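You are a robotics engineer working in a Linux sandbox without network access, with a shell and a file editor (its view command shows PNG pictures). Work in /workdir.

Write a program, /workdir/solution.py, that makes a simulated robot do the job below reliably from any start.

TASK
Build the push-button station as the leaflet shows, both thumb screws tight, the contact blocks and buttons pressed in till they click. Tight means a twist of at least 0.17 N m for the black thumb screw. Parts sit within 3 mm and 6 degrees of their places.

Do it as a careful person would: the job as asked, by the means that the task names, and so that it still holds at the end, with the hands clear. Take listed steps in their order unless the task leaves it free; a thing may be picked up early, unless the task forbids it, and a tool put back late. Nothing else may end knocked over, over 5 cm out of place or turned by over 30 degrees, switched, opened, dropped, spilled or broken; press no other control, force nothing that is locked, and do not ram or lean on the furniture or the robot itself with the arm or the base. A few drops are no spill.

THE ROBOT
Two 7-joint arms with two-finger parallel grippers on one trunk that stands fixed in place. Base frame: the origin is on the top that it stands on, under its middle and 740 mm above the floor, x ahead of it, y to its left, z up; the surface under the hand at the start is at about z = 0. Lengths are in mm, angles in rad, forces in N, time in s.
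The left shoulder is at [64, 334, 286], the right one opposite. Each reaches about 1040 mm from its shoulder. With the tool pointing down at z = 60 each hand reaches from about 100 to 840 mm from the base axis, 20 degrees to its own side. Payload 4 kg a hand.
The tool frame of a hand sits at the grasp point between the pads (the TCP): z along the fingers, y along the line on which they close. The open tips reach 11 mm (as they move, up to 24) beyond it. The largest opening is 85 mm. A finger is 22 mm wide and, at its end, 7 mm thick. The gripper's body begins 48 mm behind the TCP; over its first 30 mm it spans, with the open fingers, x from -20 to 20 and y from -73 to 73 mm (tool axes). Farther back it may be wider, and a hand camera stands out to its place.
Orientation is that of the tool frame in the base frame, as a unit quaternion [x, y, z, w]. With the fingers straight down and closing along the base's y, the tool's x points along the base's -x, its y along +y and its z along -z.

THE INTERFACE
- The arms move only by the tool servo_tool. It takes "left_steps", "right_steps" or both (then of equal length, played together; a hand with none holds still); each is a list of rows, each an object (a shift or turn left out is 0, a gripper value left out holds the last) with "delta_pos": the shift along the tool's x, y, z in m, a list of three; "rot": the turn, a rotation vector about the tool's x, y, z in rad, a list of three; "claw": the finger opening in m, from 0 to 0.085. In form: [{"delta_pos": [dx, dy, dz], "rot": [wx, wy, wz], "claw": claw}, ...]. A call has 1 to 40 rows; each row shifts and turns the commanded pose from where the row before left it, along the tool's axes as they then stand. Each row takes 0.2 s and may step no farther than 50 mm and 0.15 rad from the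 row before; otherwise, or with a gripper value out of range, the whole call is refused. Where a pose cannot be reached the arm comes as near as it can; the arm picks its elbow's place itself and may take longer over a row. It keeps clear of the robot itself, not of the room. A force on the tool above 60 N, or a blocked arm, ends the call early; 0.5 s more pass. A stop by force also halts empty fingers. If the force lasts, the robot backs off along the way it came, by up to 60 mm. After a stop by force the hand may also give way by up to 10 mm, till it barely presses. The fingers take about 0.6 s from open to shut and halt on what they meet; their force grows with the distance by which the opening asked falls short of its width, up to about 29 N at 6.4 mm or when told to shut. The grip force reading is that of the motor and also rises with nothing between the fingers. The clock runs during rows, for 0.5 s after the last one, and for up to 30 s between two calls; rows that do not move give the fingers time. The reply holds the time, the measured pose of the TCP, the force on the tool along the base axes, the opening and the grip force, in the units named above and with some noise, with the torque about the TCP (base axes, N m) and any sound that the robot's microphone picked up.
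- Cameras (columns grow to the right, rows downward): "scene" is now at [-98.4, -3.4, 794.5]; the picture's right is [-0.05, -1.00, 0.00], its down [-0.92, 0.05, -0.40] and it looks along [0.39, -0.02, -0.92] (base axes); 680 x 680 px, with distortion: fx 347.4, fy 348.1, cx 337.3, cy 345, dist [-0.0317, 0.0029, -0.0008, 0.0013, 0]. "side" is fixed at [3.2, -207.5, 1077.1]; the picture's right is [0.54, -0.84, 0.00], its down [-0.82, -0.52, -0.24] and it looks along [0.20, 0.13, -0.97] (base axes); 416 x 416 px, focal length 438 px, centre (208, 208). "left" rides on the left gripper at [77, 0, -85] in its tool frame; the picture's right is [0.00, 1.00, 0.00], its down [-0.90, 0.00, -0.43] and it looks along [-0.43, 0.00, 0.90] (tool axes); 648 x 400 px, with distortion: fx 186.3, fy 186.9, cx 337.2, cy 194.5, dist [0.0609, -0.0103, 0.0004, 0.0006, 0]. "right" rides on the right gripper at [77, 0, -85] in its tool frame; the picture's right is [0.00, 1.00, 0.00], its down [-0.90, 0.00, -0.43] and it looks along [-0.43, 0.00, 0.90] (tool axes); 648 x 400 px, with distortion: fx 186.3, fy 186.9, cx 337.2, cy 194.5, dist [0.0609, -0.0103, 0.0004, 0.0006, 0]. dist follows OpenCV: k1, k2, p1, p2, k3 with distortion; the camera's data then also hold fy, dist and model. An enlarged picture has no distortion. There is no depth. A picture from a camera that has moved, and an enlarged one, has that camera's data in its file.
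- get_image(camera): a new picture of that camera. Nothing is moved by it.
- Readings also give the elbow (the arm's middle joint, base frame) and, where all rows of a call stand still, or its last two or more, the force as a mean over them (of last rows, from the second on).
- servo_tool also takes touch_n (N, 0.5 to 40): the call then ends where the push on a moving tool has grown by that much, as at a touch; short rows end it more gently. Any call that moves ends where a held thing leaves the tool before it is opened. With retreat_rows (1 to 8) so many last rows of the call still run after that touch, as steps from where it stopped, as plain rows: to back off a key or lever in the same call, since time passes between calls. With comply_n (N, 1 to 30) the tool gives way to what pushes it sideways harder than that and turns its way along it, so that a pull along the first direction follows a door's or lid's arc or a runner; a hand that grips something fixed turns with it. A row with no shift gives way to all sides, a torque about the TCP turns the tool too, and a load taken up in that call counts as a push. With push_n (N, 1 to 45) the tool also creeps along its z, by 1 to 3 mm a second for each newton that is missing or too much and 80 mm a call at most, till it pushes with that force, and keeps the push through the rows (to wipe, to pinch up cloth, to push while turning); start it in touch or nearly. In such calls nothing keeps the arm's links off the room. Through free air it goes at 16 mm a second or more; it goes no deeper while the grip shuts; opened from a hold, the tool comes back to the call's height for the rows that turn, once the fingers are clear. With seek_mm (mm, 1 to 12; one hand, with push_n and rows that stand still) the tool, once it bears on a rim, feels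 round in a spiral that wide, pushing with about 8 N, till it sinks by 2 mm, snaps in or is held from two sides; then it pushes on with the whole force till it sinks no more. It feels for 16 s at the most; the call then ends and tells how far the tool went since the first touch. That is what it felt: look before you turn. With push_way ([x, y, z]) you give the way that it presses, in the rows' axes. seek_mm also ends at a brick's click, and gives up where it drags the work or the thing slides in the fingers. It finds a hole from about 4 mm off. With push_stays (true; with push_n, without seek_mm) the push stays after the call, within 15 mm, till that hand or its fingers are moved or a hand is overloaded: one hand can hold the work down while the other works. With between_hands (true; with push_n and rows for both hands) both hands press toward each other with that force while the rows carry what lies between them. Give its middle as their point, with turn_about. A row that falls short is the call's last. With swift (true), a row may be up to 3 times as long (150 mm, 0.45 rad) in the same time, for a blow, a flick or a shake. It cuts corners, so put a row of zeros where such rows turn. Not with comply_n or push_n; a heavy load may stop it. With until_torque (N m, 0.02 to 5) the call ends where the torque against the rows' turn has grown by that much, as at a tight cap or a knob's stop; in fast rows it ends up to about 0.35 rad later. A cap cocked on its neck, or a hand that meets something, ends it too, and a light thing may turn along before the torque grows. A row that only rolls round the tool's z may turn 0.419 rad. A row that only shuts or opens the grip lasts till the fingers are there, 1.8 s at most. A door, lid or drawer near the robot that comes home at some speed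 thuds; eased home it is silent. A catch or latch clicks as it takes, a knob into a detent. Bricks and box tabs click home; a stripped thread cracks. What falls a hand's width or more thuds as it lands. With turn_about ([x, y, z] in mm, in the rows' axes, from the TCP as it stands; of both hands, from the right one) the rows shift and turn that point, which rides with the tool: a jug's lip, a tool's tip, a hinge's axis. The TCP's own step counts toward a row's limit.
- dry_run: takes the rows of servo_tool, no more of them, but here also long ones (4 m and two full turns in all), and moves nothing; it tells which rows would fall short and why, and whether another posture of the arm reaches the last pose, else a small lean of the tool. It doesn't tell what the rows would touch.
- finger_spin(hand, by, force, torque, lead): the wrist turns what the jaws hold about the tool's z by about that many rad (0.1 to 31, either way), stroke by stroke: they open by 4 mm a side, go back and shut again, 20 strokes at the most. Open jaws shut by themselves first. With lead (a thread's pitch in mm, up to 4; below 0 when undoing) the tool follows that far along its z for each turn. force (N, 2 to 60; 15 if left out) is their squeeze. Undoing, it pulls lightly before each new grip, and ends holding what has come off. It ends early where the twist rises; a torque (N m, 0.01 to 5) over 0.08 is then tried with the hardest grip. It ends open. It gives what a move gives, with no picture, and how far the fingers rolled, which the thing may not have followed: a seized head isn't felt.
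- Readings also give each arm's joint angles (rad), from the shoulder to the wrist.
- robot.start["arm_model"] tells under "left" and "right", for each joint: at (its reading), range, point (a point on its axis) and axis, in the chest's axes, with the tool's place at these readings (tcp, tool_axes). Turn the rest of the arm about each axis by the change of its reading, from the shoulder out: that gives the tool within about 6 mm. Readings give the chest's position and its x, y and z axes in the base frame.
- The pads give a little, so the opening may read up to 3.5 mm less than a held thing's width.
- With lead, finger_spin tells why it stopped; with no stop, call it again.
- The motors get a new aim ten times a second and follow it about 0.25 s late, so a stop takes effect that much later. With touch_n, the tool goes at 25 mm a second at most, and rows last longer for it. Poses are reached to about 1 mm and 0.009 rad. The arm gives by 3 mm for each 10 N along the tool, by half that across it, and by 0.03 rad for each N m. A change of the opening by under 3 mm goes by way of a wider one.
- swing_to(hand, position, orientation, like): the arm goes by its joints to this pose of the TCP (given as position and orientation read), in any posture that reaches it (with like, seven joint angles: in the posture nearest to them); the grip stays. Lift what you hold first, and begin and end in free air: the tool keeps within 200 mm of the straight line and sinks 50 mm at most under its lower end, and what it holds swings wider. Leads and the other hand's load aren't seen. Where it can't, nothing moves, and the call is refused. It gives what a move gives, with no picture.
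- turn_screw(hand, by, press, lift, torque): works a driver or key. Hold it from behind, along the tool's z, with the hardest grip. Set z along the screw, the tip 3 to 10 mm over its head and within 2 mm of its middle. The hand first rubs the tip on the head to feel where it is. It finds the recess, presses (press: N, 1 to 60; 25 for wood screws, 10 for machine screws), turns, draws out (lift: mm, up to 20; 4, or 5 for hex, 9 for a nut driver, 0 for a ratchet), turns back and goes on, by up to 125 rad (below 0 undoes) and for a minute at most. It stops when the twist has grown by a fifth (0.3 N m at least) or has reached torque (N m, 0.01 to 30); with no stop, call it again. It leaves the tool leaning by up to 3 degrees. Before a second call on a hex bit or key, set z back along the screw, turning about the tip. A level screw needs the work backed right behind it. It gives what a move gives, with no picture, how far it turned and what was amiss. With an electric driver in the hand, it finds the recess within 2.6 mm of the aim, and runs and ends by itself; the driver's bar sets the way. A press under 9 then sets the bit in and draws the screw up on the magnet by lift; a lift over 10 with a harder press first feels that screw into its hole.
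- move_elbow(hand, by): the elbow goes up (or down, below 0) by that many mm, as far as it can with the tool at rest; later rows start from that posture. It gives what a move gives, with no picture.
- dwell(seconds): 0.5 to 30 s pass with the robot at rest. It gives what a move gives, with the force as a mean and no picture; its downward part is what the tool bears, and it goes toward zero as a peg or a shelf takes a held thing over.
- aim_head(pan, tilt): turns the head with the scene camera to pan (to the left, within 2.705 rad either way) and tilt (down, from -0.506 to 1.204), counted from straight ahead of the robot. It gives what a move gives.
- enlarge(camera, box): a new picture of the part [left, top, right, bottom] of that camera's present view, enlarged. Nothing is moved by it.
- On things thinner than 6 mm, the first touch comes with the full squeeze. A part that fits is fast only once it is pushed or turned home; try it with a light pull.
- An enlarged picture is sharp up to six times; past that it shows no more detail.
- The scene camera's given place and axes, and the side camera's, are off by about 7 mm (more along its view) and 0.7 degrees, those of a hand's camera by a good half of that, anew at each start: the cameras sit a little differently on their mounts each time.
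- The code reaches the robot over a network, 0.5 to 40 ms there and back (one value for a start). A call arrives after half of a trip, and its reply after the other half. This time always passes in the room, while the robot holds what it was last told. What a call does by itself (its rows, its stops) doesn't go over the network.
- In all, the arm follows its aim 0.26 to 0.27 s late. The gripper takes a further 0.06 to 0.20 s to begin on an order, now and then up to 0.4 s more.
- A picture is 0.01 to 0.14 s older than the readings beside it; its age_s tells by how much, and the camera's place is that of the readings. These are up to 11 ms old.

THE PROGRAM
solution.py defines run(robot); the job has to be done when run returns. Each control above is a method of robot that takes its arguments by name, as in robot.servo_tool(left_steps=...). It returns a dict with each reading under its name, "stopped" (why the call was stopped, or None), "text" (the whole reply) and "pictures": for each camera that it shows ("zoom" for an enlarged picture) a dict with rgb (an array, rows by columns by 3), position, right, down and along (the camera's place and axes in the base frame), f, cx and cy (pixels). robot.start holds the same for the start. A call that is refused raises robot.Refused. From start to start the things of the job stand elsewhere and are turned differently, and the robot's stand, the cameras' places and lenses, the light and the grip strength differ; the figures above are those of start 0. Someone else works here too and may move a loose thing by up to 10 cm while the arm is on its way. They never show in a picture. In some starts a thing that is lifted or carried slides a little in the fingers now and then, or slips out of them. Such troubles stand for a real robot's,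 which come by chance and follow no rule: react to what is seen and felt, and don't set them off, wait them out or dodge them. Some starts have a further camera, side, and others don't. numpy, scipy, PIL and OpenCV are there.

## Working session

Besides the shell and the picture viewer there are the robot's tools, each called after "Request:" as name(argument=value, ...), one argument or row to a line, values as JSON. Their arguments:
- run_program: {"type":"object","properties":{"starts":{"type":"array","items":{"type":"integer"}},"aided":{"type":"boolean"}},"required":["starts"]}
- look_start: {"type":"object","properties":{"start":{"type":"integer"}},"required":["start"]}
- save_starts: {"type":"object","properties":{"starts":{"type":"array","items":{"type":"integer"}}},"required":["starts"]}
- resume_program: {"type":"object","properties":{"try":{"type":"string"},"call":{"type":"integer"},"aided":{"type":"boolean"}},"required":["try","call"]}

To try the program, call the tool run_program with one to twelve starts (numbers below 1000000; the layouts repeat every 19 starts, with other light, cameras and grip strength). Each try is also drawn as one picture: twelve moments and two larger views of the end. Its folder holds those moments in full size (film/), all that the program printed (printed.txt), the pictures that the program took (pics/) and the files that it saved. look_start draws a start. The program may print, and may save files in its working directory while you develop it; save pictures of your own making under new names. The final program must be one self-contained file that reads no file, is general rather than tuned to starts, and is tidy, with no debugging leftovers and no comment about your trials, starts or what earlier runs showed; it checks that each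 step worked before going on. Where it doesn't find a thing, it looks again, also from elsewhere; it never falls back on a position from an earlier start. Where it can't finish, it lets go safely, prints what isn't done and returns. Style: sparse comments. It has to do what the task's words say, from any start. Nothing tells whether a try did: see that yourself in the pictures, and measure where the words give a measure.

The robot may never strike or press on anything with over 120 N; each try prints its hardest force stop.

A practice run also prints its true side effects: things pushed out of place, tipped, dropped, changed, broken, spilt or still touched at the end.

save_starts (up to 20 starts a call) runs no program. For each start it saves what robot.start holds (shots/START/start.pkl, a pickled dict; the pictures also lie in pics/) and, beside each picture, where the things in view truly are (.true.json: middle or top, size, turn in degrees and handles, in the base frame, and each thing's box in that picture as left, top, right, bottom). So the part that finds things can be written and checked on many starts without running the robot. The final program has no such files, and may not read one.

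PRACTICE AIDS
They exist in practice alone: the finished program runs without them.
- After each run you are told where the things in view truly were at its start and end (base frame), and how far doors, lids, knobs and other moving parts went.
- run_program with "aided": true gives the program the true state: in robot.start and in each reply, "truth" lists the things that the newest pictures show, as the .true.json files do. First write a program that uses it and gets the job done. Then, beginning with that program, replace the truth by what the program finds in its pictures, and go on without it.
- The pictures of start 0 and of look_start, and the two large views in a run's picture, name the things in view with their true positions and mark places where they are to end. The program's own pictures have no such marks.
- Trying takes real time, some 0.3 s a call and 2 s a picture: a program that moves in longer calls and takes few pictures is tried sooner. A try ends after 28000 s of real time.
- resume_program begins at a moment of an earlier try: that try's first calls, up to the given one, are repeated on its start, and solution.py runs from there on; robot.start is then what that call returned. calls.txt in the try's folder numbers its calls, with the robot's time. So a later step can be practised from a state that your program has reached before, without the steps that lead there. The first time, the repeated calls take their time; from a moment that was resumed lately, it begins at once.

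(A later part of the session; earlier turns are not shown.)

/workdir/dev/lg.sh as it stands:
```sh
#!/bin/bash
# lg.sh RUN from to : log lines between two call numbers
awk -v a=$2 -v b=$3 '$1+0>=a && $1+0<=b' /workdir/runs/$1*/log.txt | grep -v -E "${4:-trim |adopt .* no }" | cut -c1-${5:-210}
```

```bash
cd /workdir; cat src/30_vision.py
```

```text
# ---------------------------------------------------------------- pictures

def camera_pose(picture):
    return pose(picture["position"], np.transpose([picture["right"], picture["down"], picture["along"]]))


def twist(x):
    return shift(*x[:3]) @ turn(*x[3:6])


def box_planes(boxes):
    normals = np.r_[np.eye(3), -np.eye(3)]
    return np.array([np.c_[normals, np.r_[high, -low]][np.arange(18) % 6] for low, high in boxes])


def ramp(x, low, high):
    return np.clip((x - low) / (high - low), 0, 1)


def tones(rgb):
    """Red and blue against green, and brightness, all as logarithms."""
    r, g, b = cv2.split(np.log(rgb.astype(np.float32) + 8))
    return cv2.merge([r - g, b - g, np.maximum(np.maximum(r, g), b)])


def table_tone(tone, guess, share):
    tone = tone[::3, ::3].reshape(-1, 3)
    for window in ([0.17, 0.13, 0.8], [0.07, 0.06, 0.7]):
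        close = (np.abs(tone - guess) < window).all(1)
        if close.mean() > share:
            guess = np.median(tone[close], axis=0)
    return guess


def paint_maps(rgb, table):
    """How much each pixel looks like each paint, from 0 to 1, with the green table top as the reference."""
    tone = tones(cv2.GaussianBlur(rgb, (0, 0), 0.6))
    p, q, light = cv2.split(tone - np.float32([table[0] + 0.3, table[1] + 0.13, table_tone(tone, table, 0.15)[2]]))
    lit, neutral = ramp(light, -1.3, -0.9), ramp(np.hypot(p, 1.3 * q), 0.2, 0.13)
    maps = {"red": ramp(p, 0.25, 0.5) * ramp(q + 0.6 * p, -0.1, 0.1) * lit,
            "green": ramp(-q, 0.2, 0.32) * ramp(-p, 0.05, 0.2) * lit,
            "blue": ramp(q, 0.1, 0.25) * lit,
            "yellow": ramp(-q, 0.4, 0.6) * ramp(p, 0, 0.1) * ramp(-q - p, 0, 0.2),
            "wood": ramp(np.hypot(p - 0.11, 0.7 * (q + 0.27)), 0.14, 0.09) * lit,
            "table": ramp(np.hypot(0.6 * (p + 0.3), q + 0.13), 0.12, 0.07) * lit,
            "pale": neutral * ramp(light, -0.8, -0.5)}
    dark = ramp(-light, 0.55, 0.85) * (1 - np.maximum(np.maximum(maps["red"], maps["green"]), maps["blue"]))
    black = np.maximum(dark, 0.55 * neutral * ramp(light, 0.5, 0))
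    return {**maps, "black": black, "dark": dark, "leaflet": 1 - maps["table"]}


class Camera:
    def __init__(self, picture, base):
        self.mount = inv(base) @ camera_pose(picture)
        self.f, self.centre = picture["f"], np.array([picture["cx"], picture["cy"]])
        self.size = np.array(picture["rgb"].shape[1::-1])
        self.table = table_tone(tones(picture["rgb"]), np.array([-0.3, -0.17, 4.8]), 0.05)


class View:
    """An enlarged picture. Its camera sits on the base: a hand's tool frame, or the head.

    width is that hand's opening; blind lists solids of the robot that may be in the way.
    """

    def __init__(self, picture, camera, base, width=None, blind=()):
        self.rgb, self.f, self.centre = picture["rgb"], picture["f"], np.array([picture["cx"], picture["cy"]])
        self.camera, self.base, self.width, self.blind = camera, base, width, blind
        self.size = np.array(self.rgb.shape[1::-1])

    @property
    def T(self):
        return self.base @ self.camera.mount

    def project(self, local):
        return local[..., :2] / np.maximum(local[..., 2:], 1) * self.f + self.centre

    def pixels(self, points):
        return self.project(apply(inv(self.T), points))

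    def grain(self, point):
        """Millimetres to the pixel at this point."""
        return max(apply(inv(self.T), point)[2], 30) / self.f

    def ground(self, pixels, z):
        rays = lifted((np.reshape(pixels, (-1, 2)) - self.centre) / self.f, 1) @ self.T[:3, :3].T
        return self.T[:3, 3] + rays * ((z - self.T[2, 3]) / np.minimum(rays[:, 2], -1e-3))[:, None]

    def inside(self, pixels, margin=3):
        return ((pixels > margin) & (pixels < self.size - 1 - margin)).all(-1)

    def covered(self, points, things):
        """Which points the hand or these things hide."""
        eye, mask = self.T[:3, 3], np.zeros(len(points), bool)
        solids = [(thing.T, thing.shape.planes) for thing in things]
        if self.width is not None:
            solids.append((self.base, box_planes(hand_boxes(round(self.width))[:8])))
        for T, planes in solids:
            mask |= hidden(planes, apply(inv(T), eye), apply(inv(T), points))
        if len(self.blind):
            columns, rows = np.clip(self.pixels(points), 0, self.size - 1).astype(int).T
            mask |= self.silhouette(self.blind)[rows, columns]
        return mask

    def silhouette(self, solids, scale=1.0):
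        """The mask of some convex solids, each given by its corners."""
        mask = np.zeros(np.round(self.size[::-1] * scale).astype(int), np.uint8)
        for corners in solids:
            local = apply(inv(self.T), corners)
            if local[:, 2].max() > 5:
                pixels = np.clip((self.project(local[local[:, 2] > 5]) + 0.5) * scale - 0.5, -2e4, 2e4)
                cv2.fillConvexPoly(mask, cv2.convexHull(np.round(pixels).astype(np.int32)), 1)
        return mask > 0

    @property
    def robot(self):
        hand = [] if self.width is None else apply(self.base, hand_boxes(round(self.width))[:8, CORNERS, [0, 1, 2]])
        return [*hand, *self.blind]

    @lru_cache(4)
    def slopes(self):
        smooth = cv2.GaussianBlur(self.rgb.astype(np.float32), (0, 0), 1.0)
        return [cv2.Sobel(smooth, -1, dx, 1 - dx, scale=1 / 8) for dx in (1, 0)]

    @cached_property
    def noise(self):
        return float(np.median(np.linalg.norm(self.slopes()[0][::3, ::3], axis=2)))


class Marks:
    """The picture's edges that lie near a shape's edges."""

    def __init__(self, view, shape, T, reach, others=()):
        relative = inv(view.T) @ T
        rows = shape.edges(inv(relative)[:3, 3])
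        local = apply(relative, rows[:, :3])
        pixels = view.project(local)
        along = view.project(local + 0.1 * rows[:, 3:6] @ relative[:3, :3].T) - pixels
        keep = view.inside(pixels) & (local[:, 2] > 20) & (np.linalg.norm(along, axis=1) * local[:, 2] > 0.03 * view.f)
        keep[keep] = ~view.covered(apply(T, rows[keep, :3]), others)
        self.view, self.rows, self.share = view, rows[keep], keep.mean()
        self.pixels, self.normals = pixels[keep], unit(along[keep]) @ [[0, 1], [-1, 0]]
        self.grain = view.grain(apply(T, shape.middle))
        self.offsets, self.strengths = np.zeros((0, 1)), np.zeros((0, 1))
        if keep.any():
            self.find_edges(int(np.clip(reach / self.grain, 4, 40)))

    def find_edges(self, span):
        steps = np.arange(-span, span + 1)
        spots = (self.pixels[:, None] + steps[:, None] * self.normals[:, None]).astype(np.float32)
        dx, dy = (cv2.remap(slope, spots, None, cv2.INTER_LINEAR) for slope in self.view.slopes())
        nx, ny = self.normals.T[:, :, None, None].astype(np.float32)
        across, along = np.linalg.norm(dx * nx + dy * ny, axis=2), np.linalg.norm(dy * nx - dx * ny, axis=2)
        before, here, after = across[:, :-2], across[:, 1:-1], across[:, 2:]
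        floor = 0.7 + 1.8 * self.view.noise
        peaks = (here >= before) & (here > after) & (here > floor) & (here > 1.6 * along[:, 1:-1])
        offsets = steps[1:-1] + 0.5 * (before - after) / np.minimum(before - 2 * here + after, -1e-6)
        strengths = np.where(peaks, np.sqrt(np.clip((here - floor) / 8, 0, 1)), 0)
        best = np.argsort(-strengths, axis=1)[:, :6]
        self.offsets = np.take_along_axis(np.where(peaks, offsets, 0), best, 1) * self.grain
        self.strengths = np.take_along_axis(strengths, best, 1)

    def places(self, relative):
        """How far each edge point lies across its edge from where it was sought."""
        pixels = self.view.project(apply(relative, self.rows[:, :3]))
        return ((pixels - self.pixels) * self.normals).sum(1) * self.grain

    def pull(self, places, blur):
        """Each point's distance from the edges next to it, and how likely it is to have one."""
        gaps = self.offsets - places[:, None]
        weights = self.strengths * np.exp(-0.5 * (gaps / max(blur, 0.9 * self.grain)) ** 2)
        total = weights.sum(1)
        return (weights * gaps).sum(1) / (total + 1e-9), total / (total + 0.2)

    def support(self, relative):
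        gaps = np.abs(self.offsets - self.places(relative)[:, None])
        return np.minimum(1.8 * self.strengths * (gaps < max(0.4, 1.3 * self.grain)), 1).max(1)


def align(sights, model, spread, blur=1.2):
    """Fit parameters so that edges meet edges.

    sights lists (view, shape, things in the way); model(x) gives for each of them the camera's pose
    and the shape's pose; spread is how far each parameter may be from zero.
    Returns the parameters and the share of edge points that the pictures bear out in each sight.
    """
    def relatives(x):
        return [inv(camera) @ T for camera, T in model(x)]

    x, spread = np.zeros(len(spread)), np.array(spread, float)
    for blurs in (blur * np.array([1, 1, 0.8, 0.8, 0.6, 0.6]), np.geomspace(max(blur / 2, 0.3), 0.2, 7)):
        marks = [Marks(view, shape, view.T @ relative, 3 * blurs[0], others)
                 for (view, shape, others), relative in zip(sights, relatives(x))]
        places = lambda x: [m.places(relative) for m, relative in zip(marks, relatives(x))]
        now = places(x)
        start, base = x.copy(), np.concatenate(now)
        J = np.transpose([np.concatenate(places(x + 0.01 * step)) - base for step in np.diag(spread)]) * 100
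        for width in blurs:
            gaps, weights = map(np.concatenate, zip(*(m.pull(p, width) for m, p in zip(marks, now))))
            weights = weights / np.concatenate([np.full(len(m.rows), max(width, m.grain) ** 2 * 6) for m in marks])
            x = x + spread * np.linalg.solve(J.T * weights @ J + np.eye(len(x)), J.T @ (weights * gaps) - x / spread)
            now = np.split(base + J @ ((x - start) / spread), np.cumsum([len(m.rows) for m in marks])[:-1])
    return x, [m.support(relative).sum() / max(len(m.rows), 25) for m, relative in zip(marks, relatives(x))]


def refine(views, shape, T, spread=(5, 5, 5, 0.2, 0.2, 0.2), others=(), blur=1.2):
    """The pose near T that fits these views best, and its support in each. The spread is in the base's axes."""
    middle = shift(*apply(T, shape.middle))
    moved = lambda x: middle @ twist(x) @ inv(middle) @ T
    x, support = align([(view, shape, others) for view in views], lambda x: [(view.T, moved(x)) for view in views],
                       spread, blur)
    return moved(x), support


class Clues:
    """Coarse maps of a view on which many poses can be scored at once."""

    def __init__(self, view, point, grain, others=()):
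        self.view, self.depth = view, view.grain(point) * view.f
        self.scale = min(view.grain(point) / grain, 1.0)
        self.unit = grain / 0.6
        self.size = np.round(view.size * self.scale).astype(int)
        self.free = ~view.silhouette([*view.robot, *others], self.scale)
        small = cv2.resize(view.rgb, tuple(self.size), interpolation=cv2.INTER_AREA)
        self.paints = paint_maps(small, view.camera.table)
        small = cv2.GaussianBlur(np.log(small.astype(np.float32) + 30), (0, 0), 0.6)
        dx, dy = (cv2.Sobel(small, -1, d, 1 - d, scale=1000 / 8) for d in (1, 0))
        best = (dx * dx + dy * dy).argmax(2)[..., None]
        dx, dy = (np.take_along_axis(d, best, 2)[..., 0] for d in (dx, dy))
        edges = (cv2.Canny(dx.astype(np.int16), dy.astype(np.int16), 14, 28, L2gradient=True) > 0) & self.free
        angle = np.arctan2(dx, -dy)
        self.gaps = [cv2.distanceTransform(np.uint8(~edges | (np.abs(np.cos(angle - way)) < 0.92)), cv2.DIST_L2, 3)
                     for way in np.arange(8) * np.pi / 8]
        self.maps = {}

    def framed(self, maps):
        return np.pad(np.int8(100 * np.array(maps) * self.free), ((0, 0), (1, 1), (1, 1)))

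    def nearness(self, blur):
        if blur not in self.maps:
            maps = (1 / (1 + (np.minimum(gap, 99) / blur) ** 2) for gap in self.gaps)
            self.maps[blur] = self.framed([near - 0.15 - 0.6 * cv2.blur(near, (31, 31)) for near in maps])
        return self.maps[blur]

    def colouring(self, colour):
        """How much each pixel speaks for or against each paint. Inside the box, a part's sides mirror the yellow walls."""
        if colour not in self.maps:
            against = 1 - 0.7 * self.paints["yellow"] * (colour in COLOURS)
            maps = (self.paints.get(paint, self.paints["pale"]) for paint in (colour, *PAINTS[1:]))
            self.maps[colour] = self.framed([like - against * (1 - like) for like in maps])
        return self.maps[colour]

    def spots(self, local):
        pixels = np.clip((self.view.project(local) + 0.5) * self.scale + 1, 0, self.size + 1).astype(int)
        return pixels[..., 1], pixels[..., 0]

    def enlargement(self, local):
        return np.float32(self.depth) / np.maximum(local[..., 2], 30)

    def score(self, kind, axes, middles, blur):
        """The evidence for each pose: in colours (square millimetres), and in edges (weighted to match)."""
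        skin, paints, area, points, ways, length = SHAPES[kind].aspects
        camera = self.view.T
        turns = (axes.transpose(0, 2, 1) @ camera[:3, :3]).astype(np.float32)
        places = ((middles - camera[:3, 3]) @ camera[:3, :3]).astype(np.float32)[:, None]
        sight = (-(turns @ places.transpose(0, 2, 1))[..., 0] @ SIGHTS.T).argmax(1)
        local = skin[sight] @ turns + places
        colours = self.colouring(kind.split()[0])[(paints[sight], *self.spots(local))] * self.enlargement(local) ** 2
        local, along = points[sight] @ turns + places, ways[sight] @ turns
        along = along[..., :2] * local[..., 2:] - local[..., :2] * along[..., 2:]
        bins = np.round(np.arctan2(along[..., 1], along[..., 0]) * (8 / np.pi)).astype(int) % 8
        edges = self.nearness(blur)[(bins, *self.spots(local))] * self.enlargement(local)
        return colours.mean(1) / 100 * area[sight], edges.mean(1) / 20 * length[sight] * self.unit


def search(clues, kind, starts, moves, turns, heights=None, keep=3):
    """The best-scoring poses near the given ones, by a random search whose steps shrink.

    moves and turns are the first steps along and about the base's axes. With heights, each pose is
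    slid along its line of sight till its lowest point lies in that range.
    """
    shape, eye, random = SHAPES[kind], clues.view.T[:3, 3], np.random.default_rng(0)
    corners = (shape.corners - shape.middle)[::1 + len(shape.corners) // 48]

    def scored(axes, middles, blur):
        if heights is not None:
            lowest = middles[:, 2] + (axes[:, 2] @ corners.T).min(1)
            middles = middles + (eye - middles) * ((np.clip(lowest, *heights) - lowest) / (eye[2] - middles[:, 2]))[:, None]
        return axes, middles, sum(clues.score(kind, axes, middles, blur))

    starts = np.array(starts)
    axes, middles, scores = scored(starts[:, :3, :3], starts[:, :3, :3] @ shape.middle + starts[:, :3, 3], 5)
    for size, blur, count in ((1, 5, 24), (0.8, 5, 24), (0.6, 3, 16), (0.45, 3, 12), (0.35, 3, 10),
                              (0.25, 1.5, 8), (0.2, 1.5, 6), (0.15, 1.5, 5), (0.1, 1.5, 4)):
        chosen = distinct(shape, axes, middles, scores, count, 3 * size * clues.unit + 1)
        tries = 600 // len(chosen)
        steps = random.normal(size=(len(chosen), tries, 6)) * size * random.uniform(0.3, 1, (len(chosen), tries, 1))
        steps[:, 0], steps[:, 1::2, 3:5] = 0, 0
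        spun = Rotation.from_rotvec((steps[..., 3:] * turns).reshape(-1, 3)).as_matrix()
        axes, middles, scores = scored(spun @ axes[chosen].repeat(tries, 0),
                                       (middles[chosen, None] + steps[..., :3] * moves).reshape(-1, 3), blur)
        best = scores.reshape(-1, tries).argmax(1) + np.arange(len(chosen)) * tries
        axes, middles, scores = axes[best], middles[best], scores[best]
    return [pose(middles[i] - axes[i] @ shape.middle, axes[i]) for i in distinct(shape, axes, middles, scores, keep, 1.5)]


def distinct(shape, axes, middles, scores, count, gap):
    """The best poses that differ from each other."""
    marks = np.c_[middles, 0.6 * shape.radius * axes[:, :, 2], 0.6 * shape.radius * axes[:, :, 0] * (shape.symmetry > 0)]
    scores, chosen = scores.astype(float), []
    while len(chosen) < count and np.isfinite(scores.max()):
        chosen.append(scores.argmax())
        scores[np.linalg.norm(marks - marks[chosen[-1]], axis=1) < gap] = -np.inf
    return chosen


class Match(Thing):
    """A thing as found in a view, and maybe in earlier ones, with how well it fits there."""

    def __init__(self, clues, kind, T, spread, others=(), earlier=()):
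        sightings = [clues, *earlier]
        T, self.supports = refine([seen.view for seen in sightings], SHAPES[kind], T, spread, others, 1.2 * clues.unit)
        super().__init__(kind, T)
        scores = {twin: np.mean([seen.score(twin, self.T[None, :3, :3], self.middle[None], 1.5) for seen in sightings], 0).ravel()
                  for twin in SHAPES if SHAPES[twin] is self.shape}
        self.clues, self.earlier, self.support = clues, earlier, np.mean(self.supports)
        self.colour, self.score = scores[kind][0], sum(scores[kind]) * self.support
        if self.loose:
            self.score /= 1 + (sum(self.cuts(thing) for thing in others if thing.fitted) / 150) ** 2
        self.miscoloured = max(score[0] for score in scores.values()) > self.colour + 250


def strongest(matches):
    return max(matches, key=lambda match: match.score * match.support ** 0.5)


def resting(kind, spot):
    """Poses of a part in all the ways that it can lie, round a spot."""
    shape, sort = SHAPES[kind], kind.split()[-1]
    offsets = shape.radius * np.r_[[[0, 0]], circle(0.22, sides=5), circle(0.45, sides=10), circle(0.7, sides=15)]
    poses = np.array([turn(z=yaw) @ rest @ shift(*-shape.middle)
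                      for rest in RESTS[sort] for yaw in np.arange(24) * np.pi / 12]).repeat(len(offsets), 0)
    poses[:, :3, 3] += np.resize(lifted(offsets, 0), (len(poses), 3)) + spot
    return poses


def laid(clues, kind, T, others, earlier=()):
    """The match near T, stood straight on its foot or its head if it nearly does and that fits about as well."""
    match = Match(clues, kind, T, (3, 3, 3, 0.1, 0.1, 0.1), others, earlier)
    axis = match.T[:3, 2] * np.sign(match.T[2, 2])
    if match.sort == "cover" or axis[2] < (0.99 if match.shape.symmetry else 0.96):
        return match
    T = shift(*match.middle) @ turn(*np.cross(axis, [0, 0, 1])) @ shift(*-match.middle) @ match.T
    straight = Match(clues, kind, T, (3, 3, 3, 1e-4, 1e-4, 0.1), others, earlier)
    foot = straight.T[2, 3] if axis @ match.T[:3, 2] > 0 else straight.corners[:, 2].min()
    rise = min((level - foot for level in (0, BOARD_TOP, PLATE_REST * (match.sort == "plate"))), key=abs)
    if abs(rise) < 3:
        sight = clues.view.T[:3, 3] - straight.middle
        straight = Match(clues, kind, shift(*sight * rise / sight[2]) @ straight.T, (2, 2, 0.05, 1e-4, 1e-4, 0.05), others, earlier)
    straight.score *= 1.15
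    return strongest([match, straight])


def lookalikes(shape, T):
    """Poses that are easily mistaken for T: end for end, turned over, and for the cover one hole along."""
    middle = shift(*shape.middle)
    return [T @ shift(x) @ middle @ turn(*flip) @ inv(middle) for x in ((0, *SEATS[::2]) if shape is SHAPES["cover"] else (0,))
            for flip in np.pi * np.r_[np.eye(3)[::-1], [[0, 0, 0]]]]


def recognise(view, kinds, spot, heights, others=(), expected=()):
    """The best matches for a part of one of these kinds that lies about the spot, best first."""
    large = "cover" in kinds
    column, line = np.clip(view.pixels(spot), 0, view.size - 1).astype(int)

    def distracts(thing):
        if thing.fitted and thing.sort != "block":
            return thing.sort in ("screw", "button")
        return not view.silhouette([thing.corners])[line, column]

    clues = Clues(view, spot, 1.0 if large else 0.6, [thing.corners for thing in others if distracts(thing)])
    moves, turns = ([12, 12, 4], [0.15] * 3) if large else ([5, 5, 4], [0.25] * 3)
    matches = [laid(clues, kind, T, others) for kind in kinds
               for T in (*search(clues, kind, resting(kind, spot), moves, turns, heights, 2 if kinds[1:] else 4), *expected)]
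    best = strongest([match for match in matches if match.support > 0.4] or matches)
    if best.shape.symmetry == 1 and 0.4 < best.support < 0.9:
        matches += [laid(clues, best.kind, T, others) for start in lookalikes(best.shape, best.T)
                    for T in search(clues, best.kind, [start], [4, 4, 4], [0.1] * 3, heights, 1)]
    return sorted(matches, key=lambda match: -match.score * match.support ** 0.5)
```

```bash
cd /workdir; python3 dev/vw.py 032_start300 51 52 -a; cp dev/out.png dev/out1.png; python3 dev/vw.py 032_start301 38 39 76 77 -a; sed -n 30,36p runs/032_start301/log.txt | cut -c1-200
```

```text
  62    138 == take 
  66    144 confirm v36 True s0.87 moved [-0.6 -0.3 -0.4]
  74    153 trim 6 from [-0.5  0.2  0.5] to [-0.01  0.28  0.14] 0.70deg
  78    156 in_hand v37 True change [-0.1  0.   0. ] [ 0.  -0.1  0.1] vs nominal [-0.5  0.   0.3] [ 0.  -0.1  0.1] ['0.93/774', '0.91/756'] w 22.1
  78    156 == lay_aside 
  86    176 adopt right v39 TAKEN cover [ 488.4 -152.6   58.6] t147 s0.71 c11225 sc10963
  86    176 scan right v38 [ 540.1 -210.    35.3] gone ['cover'] missing []
```

View /workdir/dev/out1.png

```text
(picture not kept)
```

View /workdir/dev/out.png

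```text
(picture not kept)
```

```bash
cd /workdir; cat src/20_shapes.py
```

```text
# ---------------------------------------------------------------- shapes

SIGHTS = sphere_points(160)
PAINTS = ("own", "black", "pale", "yellow", "wood")


def rectangle(width, depth, x=0.0, y=0.0):
    return np.array([[-1, -1], [1, -1], [1, 1], [-1, 1]]) * [width / 2, depth / 2] + [x, y]


def circle(radius, x=0.0, y=0.0, sides=48):
    angle = np.arange(sides) * 2 * np.pi / sides
    return radius * np.c_[np.cos(angle), np.sin(angle)] + [x, y]


def walk(outline, step, trim=0.0):
    """Evenly spaced points on a closed outline and the directions there, sparing the corners."""
    sides = np.roll(outline, -1, 0) - outline
    lengths = np.linalg.norm(sides, axis=1)
    starts = np.r_[0, np.cumsum(lengths)]
    count = max(int(starts[-1] / step), 12)
    s = (np.arange(count) + 0.5) * starts[-1] / count
    i = np.searchsorted(starts, s) - 1
    keep = (np.minimum(s - starts[i], starts[i + 1] - s) >= trim) | (len(outline) > 12)
    along = unit(sides[i])
    return (outline[i] + along * (s - starts[i])[:, None])[keep], along[keep]


def lifted(points, z):
    return np.c_[points, np.broadcast_to(z, len(points))]


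def prism_planes(outline, low, high):
    outline = outline[::3] if len(outline) > 16 else outline
    normals = unit(np.roll(outline, -1, 0) - outline) @ [[0, -1], [1, 0]]
    planes = np.r_[np.c_[lifted(normals, 0), (normals * outline).sum(1)], [[0, 0, 1, high], [0, 0, -1, -low]]]
    return planes[np.minimum(np.arange(18), len(planes) - 1)]


def hidden(planes, eye, points, slack=0.25):
    """Which points lie behind or in one of these convex solids, as seen from the eye."""
    room = planes[..., 3] - slack - planes[..., :3] @ eye
    rate = ((points - eye) @ planes[..., :3].reshape(-1, 3).T).reshape(len(points), *room.shape)
    t = room / np.where(np.abs(rate) < 1e-9, 1e-9, rate)
    enter = np.where(rate <= -1e-9, t, 0).max(2)
    leave = np.where(rate > -1e-9, t, 1).min(2)
    return (enter < np.minimum(leave, 1)).any(1)


class Shape:
    """Painted convex solids with the edges that a camera sees on them."""

    def __init__(self, step, fine=1.0, symmetry=1):
        self.step, self.fine, self.symmetry = step, fine, symmetry
        self.solids, self.lines, self.drums, self.holes = [], [], [], []

    def edge(self, outline, z, trim=1.0):
        points, along = walk(outline, self.fine, trim)
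        self.lines.append(np.c_[lifted(points, z), lifted(along, 0)])
        return self

    def hole(self, outline, z):
        self.holes.append(outline.astype(np.float32))
        return self.edge(outline, z)

    def prism(self, outline, low, high, paint, edges="top bottom sides", trim=1.0):
        self.solids.append((outline, low, high, paint))
        for name, z in (("top", high), ("bottom", low)):
            if name in edges:
                self.edge(outline, z, trim)
        if "sides" in edges:
            for corner, z in product(outline, np.arange(low + 1, high - 0.5, self.fine)):
                self.lines.append(np.array([[*corner, z, 0, 0, 1]]))
        return self

    def drum(self, radius, low, high, paint, edges="top bottom sides", x=0.0, y=0.0):
        if "sides" in edges:
            self.drums.append((radius, np.arange(low + 0.7, high - 0.5, self.fine), np.array([x, y])))
        return self.prism(circle(radius, x, y), low, high, paint, edges.replace("sides", ""))

    @cached_property
    def planes(self):
        return np.array([prism_planes(*solid[:3]) for solid in self.solids])

    @cached_property
    def skin(self):
        """Surface points, their normals and their paints."""
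        rows, paints = [], []
        for outline, low, high, paint in self.solids:
            rim, along = walk(outline, self.step)
            count = max(round((high - low) / self.step), 1)
            faces = [np.c_[lifted(rim, z), lifted(along @ [[0, -1], [1, 0]], 0)]
                     for z in low + (np.arange(count) + 0.5) * (high - low) / count]
            spans = [np.linspace(a, b, 2 * max(round((b - a) / self.step), 1) + 1)[1::2]
                     for a, b in zip(outline.min(0), outline.max(0))]
            flat = np.array([p for p in product(*spans) if cv2.pointPolygonTest(outline.astype(np.float32), p, False) > 0
                             and all(cv2.pointPolygonTest(hole, p, False) < 0 for hole in self.holes)]).reshape(-1, 2)
            faces += [np.c_[lifted(flat, z), np.tile([0, 0, up], (len(flat), 1))] for z, up in ((high, 1), (low, -1))]
            rows += faces
            paints += [paint] * sum(map(len, faces))
        rows = np.concatenate(rows)
        outside = ((rows[:, :3] + 0.3 * rows[:, 3:]) @ self.planes[..., :3].transpose(0, 2, 1)
                   - self.planes[:, None, :, 3]).max(2).min(0) > 0
        return rows[outside, :3], rows[outside, 3:], np.array(paints)[outside]

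    @cached_property
    def hull(self):
        """Points that fingers must keep off."""
        rims = [lifted(np.r_[walk(outline, self.step)[0], outline[::1 + len(outline) // 12]], z)
                for outline, low, high, _ in self.solids for z in (low, high)]
        return np.concatenate([self.skin[0]] + rims)

    @cached_property
    def middle(self):
        return (self.hull.min(0) + self.hull.max(0)) / 2

    @cached_property
    def radius(self):
        return np.linalg.norm(self.hull - self.middle, axis=1).max()

    @cached_property
    def aspects(self):
        """For each of SIGHTS: a sample of the visible skin with its paints and area, and of the edges with their length."""
        def sample(weights):
            return np.searchsorted(np.cumsum(weights), (np.arange(72) + 0.5) / 72 * weights.sum()) % len(weights)

        points, normals, paints = (a[self.skin[2] != ""] for a in self.skin)
        some, found = np.sort(np.random.default_rng(0).permutation(len(points))[:300]), []
        for way in SIGHTS:
            areas = np.maximum(normals[some] @ way, 0) * self.step ** 2 * len(points) / len(some)
            areas[areas > 0] *= ~hidden(self.planes, way * 2000, points[some[areas > 0]])
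            rows = self.edges(way * 2000, 2)
            lengths = np.sqrt(np.maximum(1 - (rows[:, 3:] @ way) ** 2, 0)) * 2 * self.fine
            skin, rows = some[sample(areas)], rows[sample(lengths)]
            found.append((points[skin] - self.middle, [PAINTS.index(p) for p in paints[skin]], areas.sum(),
                          rows[:, :3] - self.middle, rows[:, 3:], lengths.sum()))
        return [np.array(a, int if i == 1 else np.float32) for i, a in enumerate(zip(*found))]

    @cached_property
    def corners(self):
        rims = np.concatenate([lifted(outline, z) for outline, low, high, _ in self.solids for z in (low, high)])
        return rims[ConvexHull(rims).vertices]

    @cached_property
    def creases(self):
        return np.concatenate(self.lines)

    def edges(self, eye, every=1):
        """Edge points and directions that are in sight from the eye, with the outlines of round parts."""
        rows = [self.creases]
        for radius, levels, centre in self.drums:
            off = eye[:2] - centre
            if np.hypot(*off) > 1.05 * radius:
                for angle in np.arctan2(off[1], off[0]) + np.array([-1, 1]) * np.arccos(radius / np.hypot(*off)):
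                    xy = centre + radius * np.array([np.cos(angle), np.sin(angle)])
                    rows.append(np.array([[*xy, z, 0, 0, 1] for z in levels]))
        rows = np.concatenate(rows)[::every]
        return rows[~hidden(self.planes, eye, rows[:, :3])]


SEATS, SEAT_Y, SCREW_X = (-48.0, 0.0, 48.0), -5.0, 87.0
BOX_FLOOR, BOX_TOP, BOARD_TOP = 8.0, 50.0, 10.0
COVER_LIP, COVER_TOP = 4.0, 12.0
PLATE_HOLE, PLATE_TOP, PLATE_REST = -6.6, 5.0, 16.8
STEM, SHANK = 20.0, 14.0
LEAFLET_LEAN = turn(x=np.radians(63))


def box_shape():
    shape = Shape(3, 2.5).prism(rectangle(219.4, 103.2), 0, 4.2, "", "top", 4)
    for wall in (rectangle(153, 2.8, 0, -27.6), rectangle(153, 2.8, 0, 27.6),
                 rectangle(21.7, 58, -87.15), rectangle(21.7, 58, 87.15),
                 np.array([[-76.3, -26.2], [-66.3, -26.2], [-76.3, -16.2]])):
        shape.prism(wall, 4, BOX_TOP, "yellow", "")
    shape.prism(rectangle(152.6, 52.4), 4, BOX_FLOOR, "yellow", "").edge(rectangle(195.5, 57.8), BOX_TOP, 5)
    shape.edge(np.array([[-66.3, -26.2], [76.3, -26.2], [76.3, 26.2], [-76.3, 26.2], [-76.3, -16.2]]), BOX_TOP)
    for x in (-SCREW_X, SCREW_X):
        shape.edge(circle(2.8, x), BOX_TOP)
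    for x in SEATS:
        shape.edge(rectangle(28.4, 40.5, x, SEAT_Y), 13)
    return shape


def cover_shape():
    shape = Shape(3, 2).prism(rectangle(195.8, 57.8), COVER_LIP, 11.4, "pale", "top", 5)
    shape.edge(rectangle(195.8, 57.8), COVER_LIP, 5)
    for side in (-1, 1):
        shape.prism(rectangle(151.4, 2.2, 0, 24.5 * side), 0, COVER_LIP, "pale", "")
        shape.prism(rectangle(2.2, 46.8, 74.6 * side), 0, COVER_LIP, "pale", "")
    for x, y in ((75.7, 25.6), (73.5, 23.4)):
        shape.edge(np.array([[9 - x, -y], [x, -y], [x, y], [-x, y], [-x, 9 - y]]), 0)
    shape.edge(np.array([[-95, -26], [-79, -26], [-95, -14.6]]), COVER_TOP)
    for x in (-SCREW_X, SCREW_X):
        shape.edge(circle(3.1, x), COVER_TOP).edge(circle(3.1, x), COVER_LIP)
    for x in SEATS:
        shape.hole(circle(11.6, x, SEAT_Y), COVER_TOP).edge(circle(11.6, x, SEAT_Y), COVER_LIP)
        shape.edge(rectangle(37.6, 48.7, x, 1.5), COVER_TOP + 2, 2)
    return shape


def block_shape():
    shape = Shape(2.5, symmetry=2).prism(rectangle(21.9, 33.9), 0, 12.2, "black", "bottom sides")
    shape.prism(rectangle(21.8, 33.8), 12.2, 27.9, "own").prism(rectangle(9, 9), 27.9, 33.3, "pale", "top")
    return shape.drum(2.85, 27.9, 29.5, "pale", "top", y=11.5).drum(2.85, 27.9, 29.5, "pale", "top", y=-11.5)


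def screw_shape():
    shape = Shape(2, symmetry=0).drum(2.3, 0, SHANK, "", "bottom sides").drum(5.4, SHANK, 20, "", "bottom sides")
    return shape.drum(11.25, 20, 32, "black")


def plate_shape():
    shape = Shape(2.5).prism(rectangle(35.8, 46.8), 0, PLATE_TOP, "own").hole(circle(11.7, 0, PLATE_HOLE), PLATE_TOP)
    shape.prism(rectangle(35.8, 11.8, 0, 17.5), PLATE_TOP, 9.7, "own", "top sides")
    return shape.prism(rectangle(33.1, 9.7, 0, 17.5), 9.7, 9.8, "pale", "top")


def button_shape(mushroom):
    shape = Shape(2.5, symmetry=0).drum(11, 0.4, STEM, "black").drum(15, STEM, 31.2, "").drum(13.9, 31.2, 33, "", "top")
    if mushroom:
        return shape.drum(11, 33, 36.5, "own", "sides").drum(17.4, 36.5, 45.7, "own").drum(14.4, 45.7, 48.8, "own", "top")
    return shape.drum(11.8, 33, 34, "own", "top")


def contact_board_shape():
    shape = Shape(4, 5).prism(rectangle(230, 200), 0, BOARD_TOP, "wood", "top", 4)
    for y in (-76, -20):
        shape.drum(8, BOARD_TOP, 25, "wood", "top", -82.2, y).edge(circle(3.6, -82.2, y), 25)
    return shape


def button_board_shape():
    shape = Shape(4, 5).prism(rectangle(210, 200), 0, BOARD_TOP, "wood", "top", 4)
    for x in (-68, 0, 68):
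        shape.drum(17, BOARD_TOP, 31, "wood", "top", x, 45).edge(circle(13, x, 45), 31)
        shape.prism(rectangle(34, 30, x, -53.5), BOARD_TOP, PLATE_REST - 0.5, "", "")
    return shape


def leaflet_shape():
    return Shape(10, 8).prism(rectangle(420, 297, 0, 148.5), -3, 0, "own", "top", 8)


COLOURS = ("green", "red", "blue")
SHAPES = {"box": box_shape(), "cover": cover_shape(), "screw": screw_shape(), "leaflet": leaflet_shape(),
          "contact board": contact_board_shape(), "button board": button_board_shape(), "red button": button_shape(True),
          **dict.fromkeys(("green button", "blue button"), button_shape(False)),
          **dict.fromkeys(("green block", "red block"), block_shape()),
          **dict.fromkeys(("green plate", "red plate", "blue plate"), plate_shape())}

# The ways in which each sort of part can lie, the upright one first.
RESTS = {sort: [turn(x=np.radians(x)) @ turn(y=np.radians(y)) for x, y in ways] for sort, ways in {
    "block": ((0, 0), (0, 90), (90, 0), (180, 0)), "screw": ((0, 0), (35, 0), (66, 0), (90, 0), (180, 0)),
    "button": ((0, 0), (30, 0), (60, 0), (86, 0), (115, 0), (180, 0)), "plate": ((0, 0), (-90, 0), (0, 90), (0, -90), (188, 0)),
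    "cover": ((0, 0), (0, 18), (0, -18), (40, 0), (-40, 0), (180, 0), (180, 18), (180, -18))}.items()}


class Thing:
    def __init__(self, kind, T):
        self.kind, self.T, self.sightings, self.support = kind, T, [], 1.0
        self.fitted = self.held = self.shifted = False
        self.shape, self.sort = SHAPES[kind], kind.split()[-1]
        if self.shape.symmetry == 0:
            level = np.cross([0, 0, 1], T[:3, 2]) if abs(T[2, 2]) < 0.99 else np.cross([0, 1, 0], T[:3, 2])
            self.T = pose(T[:3, 3], np.c_[unit(level), np.cross(T[:3, 2], unit(level)), T[:3, 2]])

    @property
    def loose(self):
        return self.sort in RESTS and not self.fitted and not self.held

    @property
    def middle(self):
        return apply(self.T, self.shape.middle)

    @property
    def corners(self):
        return apply(self.T, self.shape.corners)

    def cuts(self, thing):
        """How many square millimetres of another thing's surface lie well inside this one."""
        points = apply(inv(self.T) @ thing.T, thing.shape.skin[0])
        points, planes = points[np.linalg.norm(points - self.shape.middle, axis=1) < self.shape.radius], self.shape.planes
        return ((points @ planes[..., :3].transpose(0, 2, 1) - planes[:, None, :, 3]).max(2) < -1.5).any(0).sum() * thing.shape.step ** 2
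```

```bash
cd /workdir; dev/lg.sh 032_start304 205 300 'trim' 200 | head -70; dev/lg.sh 032_start304 355 515 'trim| no ' 200 | grep -E "scan|==|search" | head -50
```

```text
 207    314 push 8  [ 0.4 -0.6 46.1] t0.2 y0.0 F [-0.7  0.6  4.2] w 58.0 
 208    316 push 1  [ 0.2 -0.4 46.1] t0.2 y0.0 F [-0.1  1.1 -0.2] w 58.0 
 212    321 station v69 wide True [ 0.68 -0.56  0.03] [0.99] [0.99]
 213    321 seat v70 cover s0.65 [-0.2 -0.  46.3] t0.2 y0.0
 213    321 == end cover part True done True real 490 cpu 61 peak 317 MB
 213    321 == begin left screw try 1
 213    321 PLAN screw right cost 0.5/0.0 w22.5+22 lean 0 slant 0 fit at [233.4  75.1  16. ] 1.1s
 216    326 scan right v71 [233.4  75.1  16. ] gone [] missing []
 217    326 refresh v72 True screw [232.6  74.9  16. ] t0 s0.83 c379 sc661 moved [-0.8 -0.2 -0. ] t0 n1
 217    326 PLAN screw right cost 0.0/0.0 w22.5+22 lean 0 slant 0 fit at [232.6  74.9  16. ] 0.5s
 218    326 == take 
 222    330 confirm v73 True s0.78 moved [0.1 0.3 0. ]
 230    339 in_hand v74 True change [-0.7  0.3  0.3] [0.2 0.5 0. ] vs nominal [-0.6  0.3  0.7] [0.2 0.4 0. ] ['0.75/560', '0.79/600'] w 22.4
 230    339 == deliver  left screw
 231    339 said swing_to stopped (right hand): the held thing left the tool; the commanded pose is now the measured one
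 231    342 TROUBLE the right arm was stopped: stopped (right hand): the held thing left the tool; the commanded pose is now the measured one [33.7, 0.1]
 231    342 == recover
 233    344 == hunt 
 235    348 scan scene v75 [320.   0.   0.] gone [] missing ['screw']
 237    348 adopt scene v77 no green button [ 23.8 325.4  14.4] t82 s0.74 c111 sc137
 237    348 scan scene v76 [320. 330.   0.] gone [] missing ['screw']
 238    348 scan scene v78 [ 320. -330.    0.] gone [] missing ['screw']
 240    348 adopt scene v80 no green block [ 21.8 322.5  14.8] t85 s0.42 c253 sc153
 240    348 scan scene v79 [450. 400.   0.] gone [] missing ['screw']
 241    348 scan scene v81 [ 450. -400.    0.] gone [] missing ['screw']
 250    360 search_station screw v88 ['blue button [ 314.8 -373.7   27.2] t0 s0.81 c458 sc1178']
 254    376 adopt left v90 no green block [ 85.2 363.6  15.4] t85 s0.34 c203 sc126
 254    376 scan left v89 [190. 430.   0.] gone [] missing ['screw']
 259    392 adopt right v92 no green block [  65.3 -368.7   17.4] t89 s0.51 c19 sc116
 259    392 scan right v91 [ 190. -430.    0.] gone [] missing ['screw']
 263    406 scan left v93 [400. 400.   0.] gone [] missing ['screw']
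 268    420 adopt right v95 no green button [ 272.1 -411.6   26.7] t99 s0.45 c-105 sc146
 269    420 adopt right v96 no red block [ 398.7 -426.8   28.6] t73 s0.40 c135 sc133
 270    420 adopt right v97 no green button [ 351.4 -320.7   31.2] t31 s0.49 c-405 sc101
 271    420 adopt right v98 no green button [ 353.1 -390.9   38.2] t166 s0.62 c-311 sc115
 271    420 scan right v94 [ 400. -400.    0.] gone [] missing ['screw']
 275    441 scan left v99 [450.   0.   0.] gone [] missing ['screw']
 279    444 adopt left v101 no screw [207.7 229.3  16.7] t69 s0.39 c-286 sc-102
 279    444 scan left v100 [180.   0.   0.] gone [] missing ['screw']
 283    461 scan right v102 [320. 200.   0.] gone [] missing ['screw']
 288    476 adopt left v104 no green button [ 352.6 -320.8   29.5] t149 s0.51 c91 sc246
 289    476 adopt left v105 no green button [364.9  43.7  27.4] t47 s0.65 c-67 sc205
 289    476 scan left v103 [ 320. -200.    0.] gone [] missing ['screw']
 296    494 scan left v106 [320. 620.   0.] gone [] missing ['screw']
 300    499 adopt left v108 no cover [536.3 199.7  38.5] t24 s0.43 c6647 sc3507
 300    499 scan left v107 [560. 350.   0.] gone [] missing ['screw']
 358    636 scan left v140 [180.   0.   0.] gone [] missing ['screw']
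 362    652 scan right v142 [320. 200.   0.] gone [] missing ['screw']
 368    668 scan left v143 [ 320. -200.    0.] gone [] missing ['screw']
 375    687 scan left v146 [320. 620.   0.] gone [] missing ['screw']
 379    691 scan left v147 [560. 350.   0.] gone [] missing ['screw']
 385    709 scan right v149 [ 560. -350.    0.] gone [] missing ['screw']
 391    732 scan right v152 [221.9 314.   26. ] gone [] missing ['screw']
 393    732 == take 
 403    745 == deliver  left screw
 437    965 == end left screw part True done True real 1266 cpu 147 peak 318 MB
 437    965 == begin right screw try 1
 437    965 == hunt 
 439    970 scan scene v161 [320.   0.   0.] gone [] missing ['screw']
 441    970 scan scene v162 [320. 330.   0.] gone [] missing ['screw']
 442    970 scan scene v164 [ 320. -330.    0.] gone [] missing ['screw']
 444    970 scan scene v165 [450. 400.   0.] gone [] missing ['screw']
 445    970 scan scene v167 [ 450. -400.    0.] gone [] missing ['screw']
 454    981 search_station screw v174 []
 458    997 scan left v175 [190. 430.   0.] gone [] missing ['screw']
 463   1013 scan right v177 [ 190. -430.    0.] gone [] missing ['screw']
 467   1028 scan left v179 [400. 400.   0.] gone [] missing ['screw']
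 475   1041 scan right v180 [ 400. -400.    0.] gone [] missing ['screw']
 479   1061 scan left v185 [450.   0.   0.] gone [] missing ['screw']
 483   1065 scan left v186 [180.   0.   0.] gone [] missing ['screw']
 487   1081 scan right v188 [320. 200.   0.] gone [] missing ['screw']
 493   1096 scan left v189 [ 320. -200.    0.] gone [] missing ['screw']
 500   1114 scan left v192 [320. 620.   0.] gone [] missing ['screw']
 504   1118 scan left v193 [560. 350.   0.] gone [] missing ['screw']
 510   1136 scan right v195 [ 560. -350.    0.] gone [] missing ['screw']
 510   1136 == recover
 512   1140 == hunt 
 514   1147 scan scene v198 [320.   0.   0.] gone [] missing ['screw']
```

```bash
cd /workdir; python3 dev/vw.py 032_start304 75r 100r 102r 140r -c 2; ls runs/031_start192 | head -40; grep -E "scan .*\[180" runs/031_start192/log.txt | tail -2 | cut -c1-150
```

```text
calls.txt
film
film.png
log.txt
pics
printed.txt
solution.py
state_0.pkl
state_102.pkl
state_143.pkl
state_166.pkl
state_206.pkl
state_246.pkl
state_366.pkl
state_481.pkl
state_516.pkl
state_56.pkl
state_677.pkl
state_836.pkl
views.pkl
 885   1845 scan left v390 [180.   0.   0.] gone [] missing ['screw']
 963   2017 scan left v433 [180.   0.   0.] gone [] missing ['screw']
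```

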